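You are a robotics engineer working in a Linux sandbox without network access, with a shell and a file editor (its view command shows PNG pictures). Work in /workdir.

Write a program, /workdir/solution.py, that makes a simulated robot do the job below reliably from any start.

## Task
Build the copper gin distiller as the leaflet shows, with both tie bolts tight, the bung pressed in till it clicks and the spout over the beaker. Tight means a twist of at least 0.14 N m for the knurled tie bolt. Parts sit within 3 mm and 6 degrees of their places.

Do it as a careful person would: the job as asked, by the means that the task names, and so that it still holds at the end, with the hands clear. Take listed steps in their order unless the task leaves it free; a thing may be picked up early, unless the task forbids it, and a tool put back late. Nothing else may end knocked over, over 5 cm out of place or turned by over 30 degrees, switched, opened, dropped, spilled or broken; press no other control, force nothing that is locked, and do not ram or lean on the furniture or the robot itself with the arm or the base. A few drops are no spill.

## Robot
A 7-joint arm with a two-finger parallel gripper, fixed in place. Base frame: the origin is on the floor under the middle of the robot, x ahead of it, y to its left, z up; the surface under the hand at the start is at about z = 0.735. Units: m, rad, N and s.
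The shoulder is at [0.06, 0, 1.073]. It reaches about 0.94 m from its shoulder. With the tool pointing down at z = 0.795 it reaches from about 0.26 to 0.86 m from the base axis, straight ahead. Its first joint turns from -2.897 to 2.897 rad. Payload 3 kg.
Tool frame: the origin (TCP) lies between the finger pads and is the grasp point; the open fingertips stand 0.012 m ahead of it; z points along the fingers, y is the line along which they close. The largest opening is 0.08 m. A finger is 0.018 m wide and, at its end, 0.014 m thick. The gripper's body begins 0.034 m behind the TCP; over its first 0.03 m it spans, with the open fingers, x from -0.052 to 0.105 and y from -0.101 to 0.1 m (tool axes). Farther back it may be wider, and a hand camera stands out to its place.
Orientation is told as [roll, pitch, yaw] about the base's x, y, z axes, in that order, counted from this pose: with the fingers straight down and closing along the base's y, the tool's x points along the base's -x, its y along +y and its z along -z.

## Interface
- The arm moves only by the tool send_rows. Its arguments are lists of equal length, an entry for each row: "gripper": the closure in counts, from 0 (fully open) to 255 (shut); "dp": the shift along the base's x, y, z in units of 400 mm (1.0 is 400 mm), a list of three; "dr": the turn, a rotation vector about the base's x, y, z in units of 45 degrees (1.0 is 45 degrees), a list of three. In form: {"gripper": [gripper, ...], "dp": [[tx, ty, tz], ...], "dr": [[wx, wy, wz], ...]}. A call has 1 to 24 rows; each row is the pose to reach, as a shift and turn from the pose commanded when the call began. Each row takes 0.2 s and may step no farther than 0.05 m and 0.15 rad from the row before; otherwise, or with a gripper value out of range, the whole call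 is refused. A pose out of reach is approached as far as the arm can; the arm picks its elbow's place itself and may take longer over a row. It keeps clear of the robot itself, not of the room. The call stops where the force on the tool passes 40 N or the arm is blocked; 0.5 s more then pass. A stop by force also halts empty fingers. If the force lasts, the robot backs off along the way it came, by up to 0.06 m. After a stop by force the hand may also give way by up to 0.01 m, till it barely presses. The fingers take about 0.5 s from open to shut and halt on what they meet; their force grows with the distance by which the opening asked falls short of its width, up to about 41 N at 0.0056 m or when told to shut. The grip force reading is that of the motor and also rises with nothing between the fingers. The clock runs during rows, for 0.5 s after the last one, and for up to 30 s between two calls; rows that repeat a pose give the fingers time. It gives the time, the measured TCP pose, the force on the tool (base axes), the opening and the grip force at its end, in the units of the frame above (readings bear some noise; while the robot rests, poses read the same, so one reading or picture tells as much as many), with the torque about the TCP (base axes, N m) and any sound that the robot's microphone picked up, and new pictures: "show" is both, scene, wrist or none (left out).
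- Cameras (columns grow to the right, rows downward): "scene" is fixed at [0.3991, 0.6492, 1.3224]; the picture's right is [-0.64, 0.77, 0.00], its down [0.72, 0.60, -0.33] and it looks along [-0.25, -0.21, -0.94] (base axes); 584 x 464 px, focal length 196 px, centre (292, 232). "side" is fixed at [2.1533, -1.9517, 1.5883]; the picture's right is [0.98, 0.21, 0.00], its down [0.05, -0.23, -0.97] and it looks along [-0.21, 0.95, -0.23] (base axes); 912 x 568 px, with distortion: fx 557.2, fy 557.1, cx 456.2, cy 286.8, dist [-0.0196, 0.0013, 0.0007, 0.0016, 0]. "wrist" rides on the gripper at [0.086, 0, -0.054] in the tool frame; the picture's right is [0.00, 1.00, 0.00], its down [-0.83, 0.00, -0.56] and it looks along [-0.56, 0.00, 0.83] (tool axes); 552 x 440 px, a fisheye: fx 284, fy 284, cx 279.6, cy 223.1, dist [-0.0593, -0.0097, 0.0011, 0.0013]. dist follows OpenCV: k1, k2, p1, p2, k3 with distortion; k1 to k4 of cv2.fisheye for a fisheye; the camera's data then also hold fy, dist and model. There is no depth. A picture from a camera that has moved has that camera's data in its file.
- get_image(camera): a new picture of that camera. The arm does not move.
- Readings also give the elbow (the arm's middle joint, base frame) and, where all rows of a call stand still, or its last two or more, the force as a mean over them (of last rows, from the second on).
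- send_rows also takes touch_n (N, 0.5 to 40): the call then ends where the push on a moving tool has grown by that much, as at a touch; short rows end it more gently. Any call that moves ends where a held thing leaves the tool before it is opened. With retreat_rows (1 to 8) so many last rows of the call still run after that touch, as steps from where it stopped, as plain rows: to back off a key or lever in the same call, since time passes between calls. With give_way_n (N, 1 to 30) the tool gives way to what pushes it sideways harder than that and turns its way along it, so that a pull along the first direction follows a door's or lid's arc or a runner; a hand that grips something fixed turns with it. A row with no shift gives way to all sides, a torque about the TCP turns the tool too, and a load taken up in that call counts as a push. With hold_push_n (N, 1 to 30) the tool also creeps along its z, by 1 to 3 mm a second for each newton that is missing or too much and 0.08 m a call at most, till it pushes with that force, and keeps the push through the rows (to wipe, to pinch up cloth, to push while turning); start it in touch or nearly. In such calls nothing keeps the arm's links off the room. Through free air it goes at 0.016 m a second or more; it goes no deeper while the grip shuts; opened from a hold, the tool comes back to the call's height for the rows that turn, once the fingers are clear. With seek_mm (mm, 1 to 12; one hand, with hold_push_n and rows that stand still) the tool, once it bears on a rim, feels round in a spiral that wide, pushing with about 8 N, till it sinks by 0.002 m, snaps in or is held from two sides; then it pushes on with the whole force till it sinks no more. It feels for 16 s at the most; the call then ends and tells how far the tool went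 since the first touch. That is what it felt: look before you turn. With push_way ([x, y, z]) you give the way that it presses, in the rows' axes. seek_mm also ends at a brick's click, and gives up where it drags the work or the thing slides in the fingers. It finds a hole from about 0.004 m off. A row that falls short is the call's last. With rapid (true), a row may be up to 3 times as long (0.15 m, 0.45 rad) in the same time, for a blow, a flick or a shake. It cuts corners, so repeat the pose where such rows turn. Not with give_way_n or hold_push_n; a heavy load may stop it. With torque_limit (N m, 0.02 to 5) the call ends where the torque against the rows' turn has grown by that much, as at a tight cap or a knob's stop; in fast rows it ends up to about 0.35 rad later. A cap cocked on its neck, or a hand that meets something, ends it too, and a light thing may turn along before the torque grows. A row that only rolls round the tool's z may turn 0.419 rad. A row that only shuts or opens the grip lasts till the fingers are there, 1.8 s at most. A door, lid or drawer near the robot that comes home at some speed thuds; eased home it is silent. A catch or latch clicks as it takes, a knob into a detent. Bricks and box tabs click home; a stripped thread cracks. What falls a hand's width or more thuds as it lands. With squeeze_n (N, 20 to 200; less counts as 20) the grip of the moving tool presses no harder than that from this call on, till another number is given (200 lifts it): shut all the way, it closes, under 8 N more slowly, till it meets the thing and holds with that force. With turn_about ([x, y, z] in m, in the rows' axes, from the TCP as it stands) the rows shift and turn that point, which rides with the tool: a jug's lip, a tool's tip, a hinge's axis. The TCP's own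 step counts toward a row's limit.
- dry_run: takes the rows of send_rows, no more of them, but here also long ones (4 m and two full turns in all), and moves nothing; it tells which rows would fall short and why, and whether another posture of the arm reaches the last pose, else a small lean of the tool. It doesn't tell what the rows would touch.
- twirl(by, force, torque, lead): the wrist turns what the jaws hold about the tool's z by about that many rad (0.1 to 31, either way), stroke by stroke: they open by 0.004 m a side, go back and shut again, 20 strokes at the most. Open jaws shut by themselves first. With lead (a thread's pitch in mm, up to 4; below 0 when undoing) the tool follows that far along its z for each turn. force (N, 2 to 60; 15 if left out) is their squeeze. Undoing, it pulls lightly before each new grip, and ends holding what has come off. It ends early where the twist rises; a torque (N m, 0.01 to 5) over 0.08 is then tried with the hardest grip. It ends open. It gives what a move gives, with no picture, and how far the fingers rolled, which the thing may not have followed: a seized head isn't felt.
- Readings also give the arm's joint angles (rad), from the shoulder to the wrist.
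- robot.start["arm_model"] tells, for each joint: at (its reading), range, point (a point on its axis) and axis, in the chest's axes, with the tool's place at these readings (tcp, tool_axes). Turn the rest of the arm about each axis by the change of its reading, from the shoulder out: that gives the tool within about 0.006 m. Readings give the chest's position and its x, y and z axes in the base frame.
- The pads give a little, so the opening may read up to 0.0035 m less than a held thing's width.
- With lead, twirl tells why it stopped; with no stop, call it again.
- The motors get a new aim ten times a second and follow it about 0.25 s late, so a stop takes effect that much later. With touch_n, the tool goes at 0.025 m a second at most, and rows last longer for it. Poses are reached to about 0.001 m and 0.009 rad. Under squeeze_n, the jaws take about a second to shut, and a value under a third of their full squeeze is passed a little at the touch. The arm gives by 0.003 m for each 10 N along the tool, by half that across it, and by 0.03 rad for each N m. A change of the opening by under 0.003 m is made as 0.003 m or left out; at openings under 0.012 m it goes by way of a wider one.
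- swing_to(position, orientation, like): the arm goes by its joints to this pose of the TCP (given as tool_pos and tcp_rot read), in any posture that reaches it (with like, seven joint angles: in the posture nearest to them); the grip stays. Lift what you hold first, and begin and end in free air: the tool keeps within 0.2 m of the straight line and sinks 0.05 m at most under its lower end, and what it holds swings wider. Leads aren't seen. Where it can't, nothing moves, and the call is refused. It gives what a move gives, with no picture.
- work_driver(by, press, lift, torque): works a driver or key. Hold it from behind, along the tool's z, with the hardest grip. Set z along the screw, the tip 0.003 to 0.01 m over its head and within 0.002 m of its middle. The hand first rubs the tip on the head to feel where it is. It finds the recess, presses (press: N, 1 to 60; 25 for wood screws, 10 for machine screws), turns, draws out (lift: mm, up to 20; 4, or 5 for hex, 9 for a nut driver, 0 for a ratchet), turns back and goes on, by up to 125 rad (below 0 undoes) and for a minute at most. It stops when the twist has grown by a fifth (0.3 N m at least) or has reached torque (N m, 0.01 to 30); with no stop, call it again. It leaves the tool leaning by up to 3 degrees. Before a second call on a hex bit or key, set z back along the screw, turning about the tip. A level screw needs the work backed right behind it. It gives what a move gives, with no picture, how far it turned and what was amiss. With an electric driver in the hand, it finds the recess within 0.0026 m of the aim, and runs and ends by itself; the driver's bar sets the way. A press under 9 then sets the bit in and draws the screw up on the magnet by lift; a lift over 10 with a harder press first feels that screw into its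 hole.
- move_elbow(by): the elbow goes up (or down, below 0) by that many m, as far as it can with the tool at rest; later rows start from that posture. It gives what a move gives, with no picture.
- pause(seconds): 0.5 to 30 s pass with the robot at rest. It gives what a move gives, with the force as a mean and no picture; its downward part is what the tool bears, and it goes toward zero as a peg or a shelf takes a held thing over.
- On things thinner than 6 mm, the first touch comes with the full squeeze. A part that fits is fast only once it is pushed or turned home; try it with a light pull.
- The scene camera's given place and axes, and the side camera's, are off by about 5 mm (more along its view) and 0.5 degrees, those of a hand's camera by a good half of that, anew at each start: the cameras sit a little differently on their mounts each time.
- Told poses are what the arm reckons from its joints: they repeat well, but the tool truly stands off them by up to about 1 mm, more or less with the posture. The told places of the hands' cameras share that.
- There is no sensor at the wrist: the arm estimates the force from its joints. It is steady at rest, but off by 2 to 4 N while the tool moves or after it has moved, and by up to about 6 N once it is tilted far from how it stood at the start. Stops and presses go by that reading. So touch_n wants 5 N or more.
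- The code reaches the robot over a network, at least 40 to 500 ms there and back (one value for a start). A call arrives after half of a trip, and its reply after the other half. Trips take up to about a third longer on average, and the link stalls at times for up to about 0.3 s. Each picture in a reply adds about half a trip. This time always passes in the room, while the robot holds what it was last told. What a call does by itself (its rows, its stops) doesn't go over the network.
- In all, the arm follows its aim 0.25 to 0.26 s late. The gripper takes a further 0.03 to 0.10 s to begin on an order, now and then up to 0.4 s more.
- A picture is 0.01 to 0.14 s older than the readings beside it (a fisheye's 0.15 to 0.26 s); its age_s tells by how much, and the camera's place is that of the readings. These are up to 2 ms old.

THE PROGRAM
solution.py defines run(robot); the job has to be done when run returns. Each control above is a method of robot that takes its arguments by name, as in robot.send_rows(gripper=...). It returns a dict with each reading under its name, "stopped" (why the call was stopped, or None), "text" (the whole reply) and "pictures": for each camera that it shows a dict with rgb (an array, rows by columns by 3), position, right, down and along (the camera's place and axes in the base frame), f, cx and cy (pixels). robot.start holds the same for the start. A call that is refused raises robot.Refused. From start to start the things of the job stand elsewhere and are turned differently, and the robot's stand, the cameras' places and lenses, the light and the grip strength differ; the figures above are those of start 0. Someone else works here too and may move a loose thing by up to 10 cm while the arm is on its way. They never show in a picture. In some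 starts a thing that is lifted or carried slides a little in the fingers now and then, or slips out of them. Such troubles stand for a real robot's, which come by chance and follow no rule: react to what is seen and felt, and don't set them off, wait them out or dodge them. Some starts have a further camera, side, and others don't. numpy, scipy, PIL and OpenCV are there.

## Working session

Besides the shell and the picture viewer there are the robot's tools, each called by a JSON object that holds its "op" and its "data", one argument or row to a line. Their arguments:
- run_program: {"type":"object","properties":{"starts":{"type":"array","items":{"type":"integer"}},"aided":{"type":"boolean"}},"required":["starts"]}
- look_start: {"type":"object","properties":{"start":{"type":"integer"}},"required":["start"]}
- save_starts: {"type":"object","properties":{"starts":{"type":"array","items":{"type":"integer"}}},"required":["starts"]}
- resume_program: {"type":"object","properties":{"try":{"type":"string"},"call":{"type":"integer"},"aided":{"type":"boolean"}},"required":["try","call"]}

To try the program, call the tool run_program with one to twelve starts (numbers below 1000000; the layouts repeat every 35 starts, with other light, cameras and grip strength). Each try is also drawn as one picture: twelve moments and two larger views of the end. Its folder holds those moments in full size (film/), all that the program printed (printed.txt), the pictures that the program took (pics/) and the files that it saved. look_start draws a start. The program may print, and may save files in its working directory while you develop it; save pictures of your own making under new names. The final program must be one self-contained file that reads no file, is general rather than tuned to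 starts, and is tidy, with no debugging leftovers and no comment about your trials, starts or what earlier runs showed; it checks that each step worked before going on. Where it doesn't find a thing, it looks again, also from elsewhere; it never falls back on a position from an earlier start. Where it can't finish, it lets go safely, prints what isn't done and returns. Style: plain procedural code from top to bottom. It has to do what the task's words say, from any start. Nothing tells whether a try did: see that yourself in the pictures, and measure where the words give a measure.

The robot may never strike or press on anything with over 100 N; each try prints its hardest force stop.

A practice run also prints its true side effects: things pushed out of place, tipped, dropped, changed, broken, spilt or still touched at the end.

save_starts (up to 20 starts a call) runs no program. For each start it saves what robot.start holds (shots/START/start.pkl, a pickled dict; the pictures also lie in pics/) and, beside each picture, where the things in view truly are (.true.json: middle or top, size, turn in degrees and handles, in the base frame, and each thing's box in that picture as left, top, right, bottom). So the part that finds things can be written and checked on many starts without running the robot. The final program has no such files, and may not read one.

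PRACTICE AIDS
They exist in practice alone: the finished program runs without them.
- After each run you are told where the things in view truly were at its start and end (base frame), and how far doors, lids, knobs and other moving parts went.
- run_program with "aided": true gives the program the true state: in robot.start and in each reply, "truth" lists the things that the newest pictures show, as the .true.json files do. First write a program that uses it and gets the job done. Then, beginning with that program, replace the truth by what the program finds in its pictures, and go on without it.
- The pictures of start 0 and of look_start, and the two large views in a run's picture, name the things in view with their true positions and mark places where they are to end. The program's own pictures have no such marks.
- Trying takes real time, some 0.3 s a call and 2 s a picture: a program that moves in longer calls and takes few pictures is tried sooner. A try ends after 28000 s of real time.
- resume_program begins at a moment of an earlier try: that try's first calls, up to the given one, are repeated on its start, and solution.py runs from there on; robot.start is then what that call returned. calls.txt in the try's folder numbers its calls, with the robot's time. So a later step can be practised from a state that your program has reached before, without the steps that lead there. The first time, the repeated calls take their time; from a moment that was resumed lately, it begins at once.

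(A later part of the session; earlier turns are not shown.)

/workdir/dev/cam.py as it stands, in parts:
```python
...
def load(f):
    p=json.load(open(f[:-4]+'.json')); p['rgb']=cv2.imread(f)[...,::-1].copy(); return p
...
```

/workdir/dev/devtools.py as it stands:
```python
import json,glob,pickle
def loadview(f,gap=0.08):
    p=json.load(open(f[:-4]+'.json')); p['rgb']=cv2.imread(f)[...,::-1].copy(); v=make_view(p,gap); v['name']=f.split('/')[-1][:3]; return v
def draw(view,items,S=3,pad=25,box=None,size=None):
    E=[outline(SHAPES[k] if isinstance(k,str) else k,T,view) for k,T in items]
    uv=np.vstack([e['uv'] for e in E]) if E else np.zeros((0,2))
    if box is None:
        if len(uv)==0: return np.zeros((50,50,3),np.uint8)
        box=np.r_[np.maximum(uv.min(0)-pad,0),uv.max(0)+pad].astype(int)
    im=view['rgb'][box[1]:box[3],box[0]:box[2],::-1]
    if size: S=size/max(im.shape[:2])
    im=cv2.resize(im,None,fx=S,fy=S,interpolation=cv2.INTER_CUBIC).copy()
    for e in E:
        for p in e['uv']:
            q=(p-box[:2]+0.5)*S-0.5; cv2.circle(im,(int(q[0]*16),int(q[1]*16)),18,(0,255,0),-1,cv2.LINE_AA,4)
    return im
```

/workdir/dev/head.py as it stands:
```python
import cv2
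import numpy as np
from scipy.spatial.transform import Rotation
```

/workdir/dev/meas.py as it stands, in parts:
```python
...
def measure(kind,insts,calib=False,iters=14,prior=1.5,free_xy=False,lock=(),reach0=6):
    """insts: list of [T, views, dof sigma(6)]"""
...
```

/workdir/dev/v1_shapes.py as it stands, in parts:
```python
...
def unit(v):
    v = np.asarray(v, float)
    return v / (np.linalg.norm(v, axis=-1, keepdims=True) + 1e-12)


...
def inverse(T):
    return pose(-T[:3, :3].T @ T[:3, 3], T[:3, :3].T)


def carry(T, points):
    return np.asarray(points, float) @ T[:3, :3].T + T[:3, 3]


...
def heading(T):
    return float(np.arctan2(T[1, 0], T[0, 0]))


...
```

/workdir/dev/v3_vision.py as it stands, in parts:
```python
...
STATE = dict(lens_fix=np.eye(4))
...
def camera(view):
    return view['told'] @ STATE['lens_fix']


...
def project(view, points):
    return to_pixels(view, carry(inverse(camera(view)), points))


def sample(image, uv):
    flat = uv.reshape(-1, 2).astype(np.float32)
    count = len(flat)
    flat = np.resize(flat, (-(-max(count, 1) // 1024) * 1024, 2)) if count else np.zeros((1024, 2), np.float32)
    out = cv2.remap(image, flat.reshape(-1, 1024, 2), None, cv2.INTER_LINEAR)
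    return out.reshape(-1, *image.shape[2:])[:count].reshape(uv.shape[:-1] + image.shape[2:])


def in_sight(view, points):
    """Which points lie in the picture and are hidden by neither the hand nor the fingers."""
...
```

{"op": "run_program", "data": {
  "starts": [0,1,2,3,4,5,6,7,8,9,10,11],
  "aided": true
}}

```text
start 0: the program ran to its end; ended at 52 s after 33 calls; force stops 0; side effects: none; picture: runs/008_start0/film.png
truly, at the start (base frame, m): bubble plate middle [0.243, 0.597, 0.762], turned -120.0 degrees; bubble cap middle [0.036, 0.699, 0.752], turned 97.0 degrees; sight glass middle [0.017, 0.484, 0.758], turned 54.0 degrees; bubble plate middle [-0.064, 0.542, 0.756], turned 139.0 degrees; bubble cap middle [0.073, 0.767, 0.747], turned 97.0 degrees; sight glass middle [0.171, 0.704, 0.758], turned -53.0 degrees; bubble plate middle [0.071, 0.381, 0.753], turned -17.0 degrees; bubble cap middle [0.08, 0.525, 0.752], turned -45.0 degrees; sight glass middle [0.023, 0.582, 0.758], turned -45.0 degrees; botanical chamber middle [0.521, 0.307, 0.764], turned 53.0 degrees; botanical basket middle [0.25, 0.255, 0.757], turned -133.0 degrees; distiller head middle [0.575, 0.242, 0.766], turned -45.0 degrees; condenser middle [0.716, 0.073, 0.822], turned -38.0 degrees; swan neck pipe middle [0.469, 0.165, 0.773], turned -45.0 degrees; dial thermometer middle [0.508, 0.052, 0.762], turned 135.0 degrees; receiving beaker middle [0.314, 0.293, 0.771], turned -44.0 degrees
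truly, at the end (base frame, m): bubble plate middle [0.243, 0.597, 0.762], turned -120.0 degrees; bubble cap middle [0.036, 0.699, 0.752], turned 97.0 degrees; sight glass middle [0.017, 0.484, 0.758], turned 54.0 degrees; bubble plate middle [-0.064, 0.542, 0.756], turned 139.0 degrees; bubble cap middle [0.073, 0.767, 0.747], turned 97.0 degrees; sight glass middle [0.171, 0.704, 0.758], turned -53.0 degrees; bubble plate middle [0.071, 0.381, 0.753], turned -17.0 degrees; bubble cap middle [0.08, 0.525, 0.752], turned -45.0 degrees; sight glass middle [0.023, 0.582, 0.758], turned -45.0 degrees; botanical chamber middle [0.521, 0.307, 0.764], turned 53.0 degrees; botanical basket middle [0.25, 0.255, 0.757], turned -133.0 degrees; distiller head middle [0.575, 0.242, 0.766], turned -45.0 degrees; condenser middle [0.716, 0.073, 0.822], turned -38.0 degrees; swan neck pipe middle [0.469, 0.165, 0.773], turned -45.0 degrees; dial thermometer middle [0.508, 0.052, 0.762], turned 135.0 degrees; receiving beaker middle [0.314, 0.293, 0.771], turned -44.0 degrees

start 1: the program ran to its end; ended at 47 s after 33 calls; force stops 0; side effects: none; picture: runs/008_start1/film.png
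truly, at the start (base frame, m): bubble plate middle [0.551, 0.532, 0.747], turned -125.0 degrees; bubble cap middle [0.161, 0.636, 0.752], turned -15.0 degrees; sight glass middle [0.151, 0.79, 0.758], turned 115.0 degrees; bubble plate middle [0.236, 0.568, 0.763], turned -45.0 degrees; bubble cap middle [0.159, 0.531, 0.752], turned 93.0 degrees; sight glass middle [0.122, 0.681, 0.758], turned -45.0 degrees; bubble plate middle [0.369, 0.293, 0.756], turned 64.0 degrees; bubble cap middle [0.115, 0.561, 0.752], turned -45.0 degrees; sight glass middle [0.059, 0.617, 0.758], turned -45.0 degrees; botanical chamber middle [0.568, 0.363, 0.764], turned -45.0 degrees; botanical basket middle [0.292, 0.405, 0.757], turned -133.0 degrees; distiller head middle [0.59, 0.23, 0.766], turned -145.0 degrees; condenser middle [0.669, 0.124, 0.831], turned -85.0 degrees; swan neck pipe middle [0.504, 0.2, 0.773], turned -45.0 degrees; dial thermometer middle [0.784, 0.148, 0.753], turned 105.0 degrees; receiving beaker middle [0.325, 0.232, 0.771], turned 43.0 degrees
truly, at the end (base frame, m): bubble plate middle [0.551, 0.532, 0.747], turned -125.0 degrees; bubble cap middle [0.161, 0.636, 0.752], turned -15.0 degrees; sight glass middle [0.151, 0.79, 0.758], turned 115.0 degrees; bubble plate middle [0.236, 0.568, 0.763], turned -45.0 degrees; bubble cap middle [0.159, 0.531, 0.752], turned 93.0 degrees; sight glass middle [0.122, 0.681, 0.758], turned -45.0 degrees; bubble plate middle [0.369, 0.293, 0.756], turned 64.0 degrees; bubble cap middle [0.115, 0.561, 0.752], turned -45.0 degrees; sight glass middle [0.059, 0.617, 0.758], turned -45.0 degrees; botanical chamber middle [0.568, 0.363, 0.764], turned -45.0 degrees; botanical basket middle [0.292, 0.405, 0.757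], turned -133.0 degrees; distiller head middle [0.59, 0.23, 0.766], turned -145.0 degrees; condenser middle [0.669, 0.124, 0.831], turned -85.0 degrees; swan neck pipe middle [0.504, 0.2, 0.773], turned -45.0 degrees; dial thermometer middle [0.784, 0.148, 0.753], turned 105.0 degrees; receiving beaker middle [0.325, 0.232, 0.771], turned 43.0 degrees

start 2: the program ran to its end; ended at 49 s after 33 calls; force stops 0; side effects: none; picture: runs/008_start2/film.png
truly, at the start (base frame, m): bubble plate middle [0.232, 0.564, 0.757], turned -54.0 degrees; bubble cap middle [0.115, 0.571, 0.752], turned 14.0 degrees; sight glass middle [0.034, 0.731, 0.755], turned 117.0 degrees; bubble plate middle [-0.024, 0.475, 0.753], turned -75.0 degrees; bubble cap middle [0.141, 0.617, 0.752], turned 47.0 degrees; sight glass middle [0.113, 0.679, 0.758], turned 10.0 degrees; bubble plate middle [0.155, 0.444, 0.76], turned -45.0 degrees; bubble cap middle [0.08, 0.525, 0.752], turned -45.0 degrees; sight glass middle [0.023, 0.582, 0.758], turned -45.0 degrees; botanical chamber middle [0.499, 0.28, 0.764], turned 68.0 degrees; botanical basket middle [0.281, 0.267, 0.757], turned -90.0 degrees; distiller head middle [0.575, 0.243, 0.766], turned -45.0 degrees; condenser middle [0.576, 0.054, 0.831], turned 148.0 degrees; swan neck pipe middle [0.469, 0.165, 0.773], turned -45.0 degrees; dial thermometer middle [0.387, 0.101, 0.762], turned -36.0 degrees; receiving beaker middle [0.3, 0.17, 0.771], turned 168.0 degrees
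truly, at the end (base frame, m): bubble plate middle [0.232, 0.564, 0.757], turned -54.0 degrees; bubble cap middle [0.115, 0.571, 0.752], turned 14.0 degrees; sight glass middle [0.034, 0.731, 0.755], turned 117.0 degrees; bubble plate middle [-0.024, 0.475, 0.753], turned -75.0 degrees; bubble cap middle [0.141, 0.617, 0.752], turned 47.0 degrees; sight glass middle [0.113, 0.679, 0.758], turned 10.0 degrees; bubble plate middle [0.155, 0.444, 0.76], turned -45.0 degrees; bubble cap middle [0.08, 0.525, 0.752], turned -45.0 degrees; sight glass middle [0.023, 0.582, 0.758], turned -45.0 degrees; botanical chamber middle [0.499, 0.28, 0.764], turned 68.0 degrees; botanical basket middle [0.281, 0.267, 0.757], turned -90.0 degrees; distiller head middle [0.575, 0.243, 0.766], turned -45.0 degrees; condenser middle [0.576, 0.054, 0.831], turned 148.0 degrees; swan neck pipe middle [0.469, 0.165, 0.773], turned -45.0 degrees; dial thermometer middle [0.387, 0.101, 0.762], turned -36.0 degrees; receiving beaker middle [0.3, 0.17, 0.771], turned 168.0 degrees

start 3: the program ran to its end; ended at 49 s after 33 calls; force stops 0; side effects: none; picture: runs/008_start3/film.png
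truly, at the start (base frame, m): bubble plate middle [0.608, 0.385, 0.763], turned -90.0 degrees; bubble cap middle [0.521, 0.457, 0.752], turned -35.0 degrees; sight glass middle [0.556, 0.638, 0.756], turned -122.0 degrees; bubble plate middle [0.518, 0.385, 0.763], turned -90.0 degrees; bubble cap middle [0.591, 0.566, 0.752], turned -149.0 degrees; sight glass middle [0.52, 0.525, 0.758], turned -176.0 degrees; bubble plate middle [0.318, 0.526, 0.753], turned 37.0 degrees; bubble cap middle [0.428, 0.465, 0.752], turned -90.0 degrees; sight glass middle [0.428, 0.545, 0.758], turned -90.0 degrees; botanical chamber middle [0.69, -0.029, 0.755], turned 97.0 degrees; botanical basket middle [0.424, 0.209, 0.757], turned -10.0 degrees; distiller head middle [0.554, -0.153, 0.766], turned -169.0 degrees; condenser middle [0.43, -0.228, 0.831], turned -150.0 degrees; swan neck pipe middle [0.448, -0.065, 0.773], turned -90.0 degrees; dial thermometer middle [0.568, -0.304, 0.753], turned 60.0 degrees; receiving beaker middle [0.44, 0.041, 0.771], turned -84.0 degrees
truly, at the end (base frame, m): bubble plate middle [0.608, 0.385, 0.763], turned -90.0 degrees; bubble cap middle [0.521, 0.457, 0.752], turned -35.0 degrees; sight glass middle [0.556, 0.638, 0.756], turned -122.0 degrees; bubble plate middle [0.518, 0.385, 0.763], turned -90.0 degrees; bubble cap middle [0.591, 0.566, 0.752], turned -149.0 degrees; sight glass middle [0.52, 0.525, 0.758], turned -176.0 degrees; bubble plate middle [0.318, 0.526, 0.753], turned 37.0 degrees; bubble cap middle [0.428, 0.465, 0.752], turned -90.0 degrees; sight glass middle [0.428, 0.545, 0.758], turned -90.0 degrees; botanical chamber middle [0.69, -0.029, 0.755], turned 97.0 degrees; botanical basket middle [0.424,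 0.209, 0.757], turned -10.0 degrees; distiller head middle [0.554, -0.153, 0.766], turned -169.0 degrees; condenser middle [0.43, -0.228, 0.831], turned -150.0 degrees; swan neck pipe middle [0.448, -0.065, 0.773], turned -90.0 degrees; dial thermometer middle [0.568, -0.304, 0.753], turned 60.0 degrees; receiving beaker middle [0.44, 0.041, 0.771], turned -84.0 degrees

start 4: the program ran to its end; ended at 50 s after 33 calls; force stops 0; side effects: none; picture: runs/008_start4/film.png
truly, at the start (base frame, m): bubble plate middle [0.539, 0.333, 0.76], turned 22.0 degrees; bubble cap middle [0.344, 0.377, 0.752], turned 160.0 degrees; sight glass middle [0.458, 0.587, 0.756], turned -33.0 degrees; bubble plate middle [0.418, 0.335, 0.763], turned -90.0 degrees; bubble cap middle [0.449, 0.415, 0.752], turned -111.0 degrees; sight glass middle [0.418, 0.495, 0.758], turned -90.0 degrees; bubble plate middle [0.254, 0.33, 0.756], turned 14.0 degrees; bubble cap middle [0.328, 0.415, 0.752], turned -90.0 degrees; sight glass middle [0.328, 0.495, 0.758], turned -90.0 degrees; botanical chamber middle [0.508, -0.045, 0.764], turned -90.0 degrees; botanical basket middle [0.242, -0.022, 0.757], turned 115.0 degrees; distiller head middle [0.478, -0.135, 0.766], turned -90.0 degrees; condenser middle [0.409, -0.32, 0.822], turned 69.0 degrees; swan neck pipe middle [0.348, -0.115, 0.773], turned -90.0 degrees; dial thermometer middle [0.333, -0.222, 0.762], turned -20.0 degrees; receiving beaker middle [0.281, 0.068, 0.771], turned -158.0 degrees
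truly, at the end (base frame, m): bubble plate middle [0.539, 0.333, 0.76], turned 22.0 degrees; bubble cap middle [0.344, 0.377, 0.752], turned 160.0 degrees; sight glass middle [0.458, 0.587, 0.756], turned -33.0 degrees; bubble plate middle [0.418, 0.335, 0.763], turned -90.0 degrees; bubble cap middle [0.449, 0.415, 0.752], turned -111.0 degrees; sight glass middle [0.418, 0.495, 0.758], turned -90.0 degrees; bubble plate middle [0.254, 0.33, 0.756], turned 14.0 degrees; bubble cap middle [0.328, 0.415, 0.752], turned -90.0 degrees; sight glass middle [0.328, 0.495, 0.758], turned -90.0 degrees; botanical chamber middle [0.508, -0.045, 0.764], turned -90.0 degrees; botanical basket middle [0.242, -0.022, 0.757], turned 115.0 degrees; distiller head middle [0.478, -0.135, 0.766], turned -90.0 degrees; condenser middle [0.409, -0.32, 0.822], turned 69.0 degrees; swan neck pipe middle [0.348, -0.115, 0.773], turned -90.0 degrees; dial thermometer middle [0.333, -0.222, 0.762], turned -20.0 degrees; receiving beaker middle [0.281, 0.068, 0.771], turned -158.0 degrees

start 5: the program ran to its end; ended at 52 s after 31 calls; force stops 0; side effects: none; picture: runs/008_start5/film.png
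truly, at the start (base frame, m): bubble plate middle [0.414, 0.675, 0.752], turned -146.0 degrees; bubble cap middle [0.207, 0.789, 0.752], turned 112.0 degrees; sight glass middle [0.125, 0.742, 0.757], turned -174.0 degrees; bubble plate middle [0.107, 0.481, 0.752], turned 12.0 degrees; bubble cap middle [0.225, 0.735, 0.752], turned 36.0 degrees; sight glass middle [0.193, 0.681, 0.758], turned -45.0 degrees; bubble plate middle [0.389, 0.337, 0.756], turned 148.0 degrees; bubble cap middle [0.186, 0.561, 0.752], turned -45.0 degrees; sight glass middle [0.13, 0.617, 0.758], turned -45.0 degrees; botanical chamber middle [0.639, 0.363, 0.764], turned -45.0 degrees; botanical basket middle [0.485, 0.226, 0.757], turned 50.0 degrees; distiller head middle [0.843, 0.151, 0.757], turned -50.0 degrees; condenser middle [0.584, 0.073, 0.831], turned 93.0 degrees; swan neck pipe middle [0.575, 0.2, 0.773], turned -45.0 degrees; dial thermometer middle [0.686, 0.17, 0.762], turned 6.0 degrees; receiving beaker middle [0.4, 0.182, 0.767], turned -93.0 degrees
truly, at the end (base frame, m): bubble plate middle [0.414, 0.675, 0.752], turned -146.0 degrees; bubble cap middle [0.207, 0.789, 0.752], turned 112.0 degrees; sight glass middle [0.125, 0.742, 0.757], turned -174.0 degrees; bubble plate middle [0.107, 0.481, 0.752], turned 12.0 degrees; bubble cap middle [0.225, 0.735, 0.752], turned 36.0 degrees; sight glass middle [0.193, 0.681, 0.758], turned -45.0 degrees; bubble plate middle [0.389, 0.337, 0.756], turned 148.0 degrees; bubble cap middle [0.186, 0.561, 0.752], turned -45.0 degrees; sight glass middle [0.13, 0.617, 0.758], turned -45.0 degrees; botanical chamber middle [0.639, 0.363, 0.764], turned -45.0 degrees; botanical basket middle [0.485, 0.226, 0.757],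 turned 50.0 degrees; distiller head middle [0.843, 0.151, 0.757], turned -50.0 degrees; condenser middle [0.584, 0.073, 0.831], turned 93.0 degrees; swan neck pipe middle [0.575, 0.2, 0.773], turned -45.0 degrees; dial thermometer middle [0.686, 0.17, 0.762], turned 6.0 degrees; receiving beaker middle [0.4, 0.182, 0.767], turned -93.0 degrees
none calib

start 6: the program ran to its end; ended at 53 s after 33 calls; force stops 0; side effects: none; picture: runs/008_start6/film.png
truly, at the start (base frame, m): bubble plate middle [0.654, 0.352, 0.756], turned -10.0 degrees; bubble cap middle [0.512, 0.371, 0.752], turned -128.0 degrees; sight glass middle [0.569, 0.575, 0.758], turned 59.0 degrees; bubble plate middle [0.385, 0.138, 0.756], turned 33.0 degrees; bubble cap middle [0.499, 0.433, 0.752], turned -68.0 degrees; sight glass middle [0.518, 0.495, 0.758], turned -90.0 degrees; bubble plate middle [0.343, 0.442, 0.756], turned 164.0 degrees; bubble cap middle [0.428, 0.415, 0.752], turned -90.0 degrees; sight glass middle [0.428, 0.495, 0.758], turned -90.0 degrees; botanical chamber middle [0.608, -0.045, 0.764], turned -90.0 degrees; botanical basket middle [0.518, -0.04, 0.757], turned -90.0 degrees; distiller head middle [0.557, -0.189, 0.766], turned 13.0 degrees; condenser middle [0.448, -0.286, 0.831], turned -67.0 degrees; swan neck pipe middle [0.448, -0.115, 0.773], turned -90.0 degrees; dial thermometer middle [0.361, -0.217, 0.762], turned 106.0 degrees; receiving beaker middle [0.409, 0.285, 0.771], turned 77.0 degrees
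truly, at the end (base frame, m): bubble plate middle [0.654, 0.352, 0.756], turned -10.0 degrees; bubble cap middle [0.512, 0.371, 0.752], turned -128.0 degrees; sight glass middle [0.569, 0.575, 0.758], turned 59.0 degrees; bubble plate middle [0.385, 0.138, 0.756], turned 33.0 degrees; sight glass middle [0.518, 0.495, 0.758], turned -90.0 degrees; bubble plate middle [0.343, 0.442, 0.756], turned 164.0 degrees; sight glass middle [0.428, 0.495, 0.758], turned -90.0 degrees; botanical chamber middle [0.608, -0.045, 0.764], turned -90.0 degrees; botanical basket middle [0.518, -0.04, 0.757], turned -90.0 degrees; distiller head middle [0.557, -0.189, 0.766], turned 13.0 degrees; condenser middle [0.448, -0.286, 0.831], turned -67.0 degrees; swan neck pipe middle [0.448, -0.115, 0.773], turned -90.0 degrees; dial thermometer middle [0.361, -0.217, 0.762], turned 106.0 degrees; receiving beaker middle [0.409, 0.285, 0.771], turned 77.0 degrees; knurled tie bolt middle [0.624, -0.209, 0.827], turned -90.0 degrees; knurled tie bolt middle [0.624, -0.269, 0.827], turned -90.0 degrees

start 7: the program ran to its end; ended at 58 s after 33 calls; force stops 0; side effects: none; picture: runs/008_start7/film.png
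truly, at the start (base frame, m): bubble plate middle [0.727, -0.178, 0.76], turned -132.0 degrees; bubble cap middle [0.789, 0.066, 0.752], turned -105.0 degrees; sight glass middle [0.851, 0.033, 0.758], turned 139.0 degrees; bubble plate middle [0.375, -0.11, 0.756], turned 22.0 degrees; bubble cap middle [0.612, -0.028, 0.752], turned -43.0 degrees; sight glass middle [0.554, 0.054, 0.758], turned 121.0 degrees; bubble plate middle [0.61, 0.125, 0.756], turned -103.0 degrees; bubble cap middle [0.631, 0.026, 0.752], turned -135.0 degrees; sight glass middle [0.688, 0.083, 0.758], turned -135.0 degrees; botanical chamber middle [0.432, -0.438, 0.764], turned 137.0 degrees; botanical basket middle [0.373, -0.359, 0.757], turned -135.0 degrees; distiller head middle [0.39, -0.517, 0.766], turned 53.0 degrees; condenser middle [0.136, -0.366, 0.831], turned 115.0 degrees; swan neck pipe middle [0.271, -0.363, 0.773], turned -135.0 degrees; dial thermometer middle [0.179, -0.569, 0.753], turned 171.0 degrees; receiving beaker middle [0.392, -0.213, 0.771], turned 133.0 degrees
truly, at the end (base frame, m): bubble plate middle [0.727, -0.178, 0.76], turned -132.0 degrees; sight glass middle [0.851, 0.033, 0.758], turned 139.0 degrees; bubble plate middle [0.375, -0.11, 0.756], turned 22.0 degrees; bubble cap middle [0.612, -0.028, 0.752], turned -43.0 degrees; sight glass middle [0.554, 0.054, 0.758], turned 121.0 degrees; bubble plate middle [0.61, 0.125, 0.756], turned -103.0 degrees; sight glass middle [0.688, 0.083, 0.758], turned -135.0 degrees; botanical chamber middle [0.432, -0.438, 0.764], turned 137.0 degrees; botanical basket middle [0.373, -0.359, 0.757], turned -135.0 degrees; distiller head middle [0.39, -0.517, 0.766], turned 53.0 degrees; condenser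 middle [0.136, -0.366, 0.831], turned 115.0 degrees; swan neck pipe middle [0.271, -0.363, 0.773], turned -135.0 degrees; dial thermometer middle [0.179, -0.569, 0.753], turned 171.0 degrees; receiving beaker middle [0.392, -0.213, 0.771], turned 133.0 degrees; knurled tie bolt middle [0.329, -0.553, 0.827], turned -135.0 degrees; knurled tie bolt middle [0.287, -0.596, 0.827], turned -135.0 degrees

start 8: the program ran to its end; ended at 45 s after 33 calls; force stops 0; side effects: none; picture: runs/008_start8/film.png
truly, at the start (base frame, m): bubble plate middle [0.539, 0.35, 0.76], turned 53.0 degrees; bubble cap middle [0.491, 0.492, 0.752], turned 54.0 degrees; sight glass middle [0.491, 0.563, 0.758], turned 111.0 degrees; bubble plate middle [0.309, 0.207, 0.759], turned -78.0 degrees; bubble cap middle [0.262, 0.507, 0.752], turned -136.0 degrees; sight glass middle [0.401, 0.417, 0.758], turned 23.0 degrees; bubble plate middle [0.275, 0.347, 0.756], turned 93.0 degrees; bubble cap middle [0.328, 0.415, 0.752], turned -90.0 degrees; sight glass middle [0.328, 0.495, 0.758], turned -90.0 degrees; botanical chamber middle [0.592, -0.057, 0.755], turned 40.0 degrees; botanical basket middle [0.418, -0.04, 0.757], turned -90.0 degrees; distiller head middle [0.433, -0.183, 0.766], turned 66.0 degrees; condenser middle [0.26, -0.172, 0.831], turned -116.0 degrees; swan neck pipe middle [0.348, -0.115, 0.773], turned -90.0 degrees; dial thermometer middle [0.426, -0.317, 0.753], turned -171.0 degrees; receiving beaker middle [0.322, 0.018, 0.771], turned -176.0 degrees
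truly, at the end (base frame, m): bubble plate middle [0.539, 0.35, 0.76], turned 53.0 degrees; sight glass middle [0.491, 0.563, 0.758], turned 111.0 degrees; bubble plate middle [0.309, 0.207, 0.759], turned -78.0 degrees; sight glass middle [0.401, 0.417, 0.758], turned 23.0 degrees; bubble plate middle [0.275, 0.347, 0.756], turned 93.0 degrees; sight glass middle [0.328, 0.495, 0.758], turned -90.0 degrees; botanical chamber middle [0.592, -0.057, 0.755], turned 40.0 degrees; botanical basket middle [0.418, -0.04, 0.757], turned -90.0 degrees; distiller head middle [0.433, -0.183, 0.766], turned 66.0 degrees; condenser middle [0.26, -0.172, 0.831], turned -116.0 degrees; swan neck pipe middle [0.348, -0.115, 0.773], turned -90.0 degrees; dial thermometer middle [0.426, -0.317, 0.753], turned -171.0 degrees; receiving beaker middle [0.322, 0.018, 0.771], turned -176.0 degrees; knurled tie bolt middle [0.524, -0.209, 0.827], turned -90.0 degrees; knurled tie bolt middle [0.524, -0.269, 0.827], turned -90.0 degrees; filler bung middle [0.284, 0.146, 0.756], turned -86.0 degrees

start 9: the program ran to its end; ended at 44 s after 33 calls; force stops 0; side effects: none; picture: runs/008_start9/film.png
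truly, at the start (base frame, m): bubble plate middle [0.597, 0.336, 0.758], turned 105.0 degrees; bubble cap middle [0.464, 0.577, 0.752], turned -63.0 degrees; sight glass middle [0.539, 0.576, 0.758], turned -165.0 degrees; bubble plate middle [0.473, 0.324, 0.763], turned 115.0 degrees; bubble cap middle [0.551, 0.425, 0.752], turned 89.0 degrees; sight glass middle [0.493, 0.453, 0.758], turned 5.0 degrees; bubble plate middle [0.28, 0.422, 0.756], turned -70.0 degrees; bubble cap middle [0.378, 0.415, 0.752], turned -90.0 degrees; sight glass middle [0.378, 0.495, 0.758], turned -90.0 degrees; botanical chamber middle [0.558, -0.045, 0.764], turned -90.0 degrees; botanical basket middle [0.393, 0.171, 0.757], turned -176.0 degrees; distiller head middle [0.56, -0.138, 0.766], turned 71.0 degrees; condenser middle [0.339, -0.193, 0.831], turned 11.0 degrees; swan neck pipe middle [0.398, -0.115, 0.773], turned -90.0 degrees; dial thermometer middle [0.44, -0.322, 0.753], turned -59.0 degrees; receiving beaker middle [0.35, 0.019, 0.771], turned 11.0 degrees
truly, at the end (base frame, m): bubble plate middle [0.597, 0.336, 0.758], turned 105.0 degrees; sight glass middle [0.539, 0.576, 0.758], turned -165.0 degrees; bubble plate middle [0.473, 0.324, 0.763], turned 115.0 degrees; bubble cap middle [0.551, 0.425, 0.752], turned 89.0 degrees; sight glass middle [0.493, 0.453, 0.758], turned 5.0 degrees; bubble plate middle [0.28, 0.422, 0.756], turned -70.0 degrees; sight glass middle [0.378, 0.495, 0.758], turned -90.0 degrees; botanical chamber middle [0.558, -0.045, 0.764], turned -90.0 degrees; botanical basket middle [0.393, 0.171, 0.757], turned -176.0 degrees; distiller head middle [0.56, -0.138, 0.766], turned 71.0 degrees; condenser middle [0.339, -0.193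, 0.831], turned 11.0 degrees; swan neck pipe middle [0.398, -0.115, 0.773], turned -90.0 degrees; dial thermometer middle [0.44, -0.322, 0.753], turned -59.0 degrees; receiving beaker middle [0.35, 0.019, 0.771], turned 11.0 degrees; knurled tie bolt middle [0.574, -0.209, 0.827], turned -90.0 degrees; knurled tie bolt middle [0.574, -0.269, 0.827], turned -90.0 degrees

start 10: the program ran to its end; ended at 46 s after 31 calls; force stops 0; side effects: none; picture: runs/008_start10/film.png
truly, at the start (base frame, m): bubble plate middle [0.722, 0.361, 0.76], turned -134.0 degrees; bubble cap middle [0.66, 0.591, 0.747], turned 36.0 degrees; sight glass middle [0.594, 0.417, 0.758], turned 11.0 degrees; bubble plate middle [0.439, 0.457, 0.756], turned 60.0 degrees; bubble cap middle [0.506, 0.551, 0.752], turned -61.0 degrees; sight glass middle [0.695, 0.503, 0.758], turned -77.0 degrees; bubble plate middle [0.549, 0.336, 0.762], turned 176.0 degrees; bubble cap middle [0.528, 0.415, 0.752], turned -90.0 degrees; sight glass middle [0.528, 0.495, 0.758], turned -90.0 degrees; botanical chamber middle [0.708, -0.045, 0.764], turned -90.0 degrees; botanical basket middle [0.448, 0.255, 0.757], turned -125.0 degrees; distiller head middle [0.678, -0.135, 0.766], turned -90.0 degrees; condenser middle [0.583, -0.277, 0.831], turned 84.0 degrees; swan neck pipe middle [0.548, -0.115, 0.773], turned -90.0 degrees; dial thermometer middle [0.463, -0.236, 0.762], turned -16.0 degrees; receiving beaker middle [0.541, 0.135, 0.771], turned -38.0 degrees
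truly, at the end (base frame, m): bubble plate middle [0.722, 0.361, 0.76], turned -134.0 degrees; bubble cap middle [0.66, 0.591, 0.747], turned 36.0 degrees; sight glass middle [0.594, 0.417, 0.758], turned 11.0 degrees; bubble plate middle [0.439, 0.457, 0.756], turned 60.0 degrees; bubble cap middle [0.506, 0.551, 0.752], turned -61.0 degrees; sight glass middle [0.695, 0.503, 0.758], turned -77.0 degrees; bubble plate middle [0.549, 0.336, 0.762], turned 176.0 degrees; bubble cap middle [0.528, 0.415, 0.752], turned -90.0 degrees; sight glass middle [0.528, 0.495, 0.758], turned -90.0 degrees; botanical chamber middle [0.708, -0.045, 0.764], turned -90.0 degrees; botanical basket middle [0.448, 0.255, 0.757], turned -125.0 degrees; distiller head middle [0.678, -0.135, 0.766], turned -90.0 degrees; condenser middle [0.583, -0.277, 0.831], turned 84.0 degrees; swan neck pipe middle [0.548, -0.115, 0.773], turned -90.0 degrees; dial thermometer middle [0.463, -0.236, 0.762], turned -16.0 degrees; receiving beaker middle [0.541, 0.135, 0.771], turned -38.0 degrees
none calib

start 11: the program ran to its end; ended at 47 s after 33 calls; force stops 0; side effects: none; picture: runs/008_start11/film.png
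truly, at the start (base frame, m): bubble plate middle [0.342, 0.671, 0.754], turned 53.0 degrees; bubble cap middle [0.081, 0.73, 0.752], turned 127.0 degrees; sight glass middle [0.149, 0.776, 0.758], turned 164.0 degrees; bubble plate middle [0.062, 0.482, 0.756], turned 4.0 degrees; bubble cap middle [0.165, 0.585, 0.752], turned -46.0 degrees; sight glass middle [0.122, 0.681, 0.758], turned -45.0 degrees; bubble plate middle [0.182, 0.412, 0.76], turned 41.0 degrees; bubble cap middle [0.115, 0.561, 0.752], turned -45.0 degrees; sight glass middle [0.059, 0.617, 0.758], turned -45.0 degrees; botanical chamber middle [0.699, 0.348, 0.755], turned 123.0 degrees; botanical basket middle [0.411, 0.283, 0.757], turned -27.0 degrees; distiller head middle [0.61, 0.278, 0.766], turned -45.0 degrees; condenser middle [0.541, 0.058, 0.831], turned -137.0 degrees; swan neck pipe middle [0.504, 0.2, 0.773], turned -45.0 degrees; dial thermometer middle [0.471, 0.172, 0.762], turned 89.0 degrees; receiving beaker middle [0.265, 0.433, 0.771], turned -152.0 degrees
truly, at the end (base frame, m): bubble plate middle [0.342, 0.671, 0.754], turned 53.0 degrees; bubble cap middle [0.081, 0.73, 0.752], turned 127.0 degrees; sight glass middle [0.149, 0.776, 0.758], turned 164.0 degrees; bubble plate middle [0.062, 0.482, 0.756], turned 4.0 degrees; bubble cap middle [0.165, 0.585, 0.752], turned -46.0 degrees; sight glass middle [0.122, 0.681, 0.758], turned -45.0 degrees; bubble plate middle [0.182, 0.412, 0.76], turned 41.0 degrees; bubble cap middle [0.115, 0.561, 0.752], turned -45.0 degrees; sight glass middle [0.059, 0.617, 0.758], turned -45.0 degrees; botanical chamber middle [0.699, 0.348, 0.755], turned 123.0 degrees; botanical basket middle [0.411, 0.283, 0.757], turned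 -27.0 degrees; distiller head middle [0.61, 0.278, 0.766], turned -45.0 degrees; condenser middle [0.541, 0.058, 0.831], turned -137.0 degrees; swan neck pipe middle [0.504, 0.2, 0.773], turned -45.0 degrees; dial thermometer middle [0.471, 0.172, 0.762], turned 89.0 degrees; receiving beaker middle [0.265, 0.433, 0.771], turned -152.0 degrees
```

```bash
cd /workdir/dev; cat > data.py <<'E'
NAME={'bubble plate':'plate','bubble cap':'cap','sight glass':'glass','botanical chamber':'chamber','botanical basket':'basket','distiller head':'head','condenser':'condenser','swan neck pipe':'pipe','dial thermometer':'thermometer','receiving beaker':'beaker','knurled tie bolt':'bolt','filler bung':'bung'}
def dataset(s,run='008'):
    d=pickle.load(open(f'../runs/{run}_start{s}/data.pkl','rb'))
    fs=sorted(glob.glob(f'../runs/{run}_start{s}/pics/*_wrist.png'))[1:]
    V={'over':[],'calib':[],'survey':[]}
    for f,(tag,p,q) in zip(fs,d['views']):
        v=loadview(f); assert np.allclose(v['told'][:3,3],p['position'],atol=1e-3); V[tag].append(v)
    d.update(V); tr={}
    for t in d['truth']:
        t['kind']=NAME[t['name']]
        if not any(u['kind']==t['kind'] and np.linalg.norm(np.subtract(u['centre'],t['centre']))<0.01 for u in tr.values()): tr[len(tr)]=t
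    d['truth']=list(tr.values())
    return d
E
cat > m_cal.py <<'E'
exec(open('meas.py').read()); exec(open('data.py').read())
np.set_printoptions(suppress=True,linewidth=160)
out={}
for s in range(12):
    d=dataset(s); STATE['lens_fix']=np.eye(4)
    I=[[d['B'].copy(),d['calib']+d['survey'][2:6],[.01,.01,.003,1e-6,1e-6,.05]]]
    import io,contextlib
    b=io.StringIO()
    with contextlib.redirect_stdout(b): measure('base',I,calib=True,free_xy=True,iters=14,prior=1,lock=[(1,2,1)],reach0=8)
    L=b.getvalue().split('\n'); print(s,L[0],L[-2]); 
    if s<3: print('\n'.join(L[1:-3]))
    E=inverse(d['B'])@I[0][0]; print('     ',(E[:3,3]*1000).round(2),np.degrees(heading(E)).round(2))
    out[s]=(STATE['lens_fix'],I[0][0])
pickle.dump(out,open('cal.pkl','wb'))
E
time python m_cal.py
```

```text
0 base rms 0.296    fix [-2.5  -1.84 -2.94] [0.   0.31 0.13] [0.14 0.19 0.18]
   0.0 -0.0 [(60.6, 12.3, 52), (65.6, 20.6, 270), (64.9, 66.4, 765), (58.0, 76.4, 865)]
   0.02 -0.04 [(23.6, 77.8, 296), (29.1, 77.4, 174), (28.9, 88.0, 346), (24.5, 88.0, 405)]
   0.29 45.79 [(3.7, 77.9, 36), (8.0, 77.9, 88), (8.0, 89.1, 128), (3.8, 89.6, 170)]
   -0.01 -46.03 [(3.5, 77.8, 22), (8.1, 77.4, 88), (8.1, 88.9, 94), (4.2, 89.9, 19)]
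   -39.7 -26.84 [(3.8, 78.0, 1), (6.9, 77.2, 92), (7.0, 101.7, 108), (4.2, 102.1, 34)]
   -39.71 26.76 [(7.2, 78.0, 40), (11.5, 77.6, 93), (11.5, 90.9, 135), (7.5, 91.6, 63)]
   125.14 -51.97 [(23.8, 13.4, 456), (24.2, 13.5, 464), (24.3, 15.3, 464), (22.4, 17.9, 429)]
   124.89 -0.07 [(19.8, 13.1, 289), (19.8, 13.5, 290), (8.5, 19.9, 89), (8.9, 79.9, 3), (16.1, 86.0, 116), (17.0, 111.3, 293), (12.4, 110.1, 219), (12.6, 89.3, 93)]
      [ 0.3  -0.89 -1.35] 0.03
1 base rms 0.321    fix [ 1.53  2.1  -4.53] [-0.23  0.17 -0.17] [0.19 0.26 0.23]
   0.0 -0.0 [(60.6, 12.3, 41), (65.5, 20.4, 243), (64.9, 65.8, 473), (58.2, 76.0, 539)]
   -0.03 -0.13 [(23.4, 78.0, 149), (29.2, 77.8, 145), (29.0, 88.0, 147), (24.3, 87.8, 162)]
   0.13 45.76 [(3.8, 78.0, 0), (7.9, 77.8, 34), (7.9, 89.8, 29), (3.8, 90.0, 0)]
   -0.64 -46.52 [(3.6, 78.0, 13), (7.9, 77.9, 54), (8.0, 90.0, 38), (3.5, 90.0, 14)]
   -39.76 -27.28 [(4.0, 78.0, 4), (6.8, 77.8, 35), (6.8, 102.4, 53), (3.8, 102.0, 70)]
   -39.72 26.62 [(7.0, 78.1, 13), (11.6, 77.9, 23), (11.5, 91.5, 33), (7.3, 91.9, 40)]
   124.96 -51.93 [(21.9, 11.7, 278), (24.5, 11.9, 145), (25.9, 19.0, 470), (22.4, 17.9, 417)]
   124.98 0.01 [(19.8, 12.6, 239), (19.9, 13.4, 265), (8.2, 20.0, 85), (8.5, 80.0, 2), (15.8, 85.8, 101), (17.1, 110.8, 283), (13.0, 110.1, 226), (12.6, 89.2, 84)]
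      [0.54 0.33 0.44] 0.01
2 base rms 0.301    fix [-0.51 -0.39 -0.7 ] [-0.15  0.29  0.22] [0.16 0.22 0.2 ]
   0.0 -0.0 [(60.4, 12.4, 51), (65.5, 20.8, 265), (65.0, 66.4, 611), (58.1, 76.6, 640)]
   -0.01 -0.05 [(25.6, 78.2, 119), (28.9, 77.5, 156), (28.9, 88.0, 193), (24.4, 87.9, 125)]
   0.18 45.7 [(3.4, 77.9, 29), (7.8, 78.0, 41), (8.0, 89.3, 63), (4.0, 89.8, 81)]
   0.16 -46.04 [(4.9, 78.2, 25), (7.9, 77.7, 55), (8.2, 89.2, 62), (4.6, 89.8, 23)]
   -39.57 -26.88 [(3.9, 78.0, 5), (6.9, 77.5, 43), (7.2, 101.8, 61), (4.0, 102.0, 79)]
   -39.56 26.71 [(7.1, 78.0, 15), (11.4, 77.7, 36), (11.6, 91.0, 64), (7.5, 91.5, 55)]
   125.05 -51.64 [(23.7, 13.6, 279), (24.9, 12.6, 363), (24.9, 16.9, 467), (22.5, 17.9, 425)]
   124.87 0.03 [(19.8, 13.3, 280), (19.9, 13.7, 281), (8.4, 20.0, 86), (8.8, 80.0, 2), (16.1, 85.9, 119), (17.0, 111.1, 290), (12.4, 109.9, 216), (12.6, 89.3, 83)]
      [ 0.64 -0.23 -0.35] -0.06
3 base rms 0.27    fix [1.27 1.3  1.95] [-0.11  0.05  0.17] [0.13 0.17 0.17]
      [ 0.4  -0.09 -0.25] -0.04
4 base rms 0.307    fix [ 1.34 -2.99  0.2 ] [-0.05  0.15 -0.2 ] [0.16 0.23 0.2 ]
      [-0.2   0.07 -0.24] 0.04
5 base rms 0.286    fix [-0.57  0.81 -2.68] [ 0.29 -0.22 -0.02] [0.17 0.27 0.23]
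      [ 0.39 -0.44  0.3 ] -0.17
6 base rms 0.304    fix [-0.58 -2.25  1.97] [-0.19  0.01 -0.35] [0.15 0.22 0.2 ]
      [ 0.63 -1.44 -0.81] -0.02
7 base rms 0.292    fix [-0.2   0.02  5.06] [-0.33  0.14  0.  ] [0.13 0.18 0.18]
      [-0.15 -0.57  0.28] 0.01
8 base rms 0.308    fix [-1.66 -0.59 -4.43] [0.02 0.18 0.13] [0.14 0.19 0.18]
      [ 0.14 -0.17 -0.74] -0.02
9 base rms 0.317    fix [-2.37 -1.64 -3.7 ] [-0.14  0.51  0.07] [0.14 0.18 0.18]
      [-0.54  0.22 -0.41] 0.09
10 base rms 0.306    fix [ 1.17 -1.55  0.5 ] [-0.19 -0.02 -0.25] [0.14 0.22 0.21]
      [-0.2   0.41 -0.53] -0.04
11 base rms 0.389    fix [ 3.11 -0.14  2.8 ] [ 0.09  0.22 -0.18] [0.19 0.25 0.24]
      [-0.37  0.28 -0.61] 0.54
real	0m56.201s
user	1m12.801s
sys	0m0.370s
```

```bash
cd /workdir/dev; cat > tmp.py <<'E'
exec(open('meas.py').read()); exec(open('data.py').read())
cal=pickle.load(open('cal.pkl','rb'))
D={s:dataset(s) for s in range(11)}
def mosaic(x0,x1,y0,y1,z,res,maxang=0.55):
    xs=np.arange(x0,x1,res); ys=np.arange(y1,y0,-res)
    G=np.stack(list(np.meshgrid(xs,ys))+[np.full((len(ys),len(xs)),z)],-1)/1000
    st=[]
    for s,d in D.items():
        STATE['lens_fix'],B=cal[s]; X=carry(B,G); best=np.full(G.shape[:2],9.); im=np.zeros(G.shape,np.float32)
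        for v in d['survey']+d['calib']+d['over']:
            r=camera(v)[:3,3]-X; c=np.linalg.norm(r,axis=-1)*(1+3*(1-unit(r)[...,2])); c[~in_sight(v,X)]=99
            m=c<best
            if m.any(): im[m]=sample(v['rgb'],project(v,X[m])); best[m]=c[m]
        st.append(im)
    im=np.median(st,0).astype(np.uint8)[...,::-1].copy()
    for x in range(int(np.ceil(x0/50))*50,int(x1),50):
        cv2.line(im,(int((x-x0)/res),0),(int((x-x0)/res),8),(0,255,0),1); cv2.putText(im,str(x),(int((x-x0)/res)+2,20),0,0.4,(0,255,0),1)
        for y in range(int(np.ceil(y0/50))*50,int(y1),50): cv2.circle(im,(int((x-x0)/res),int((y1-y)/res)),1,(0,0,255),-1)
    for y in range(int(np.ceil(y0/50))*50,int(y1),50): cv2.putText(im,str(y),(2,int((y1-y)/res)+4),0,0.4,(0,255,0),1)
    return im
cv2.imwrite('m1.png',mosaic(-800,700,-350,450,3,0.8))
E
time python tmp.py
```

```text
real	5m9.122s
user	4m48.741s
sys	0m30.857s
```

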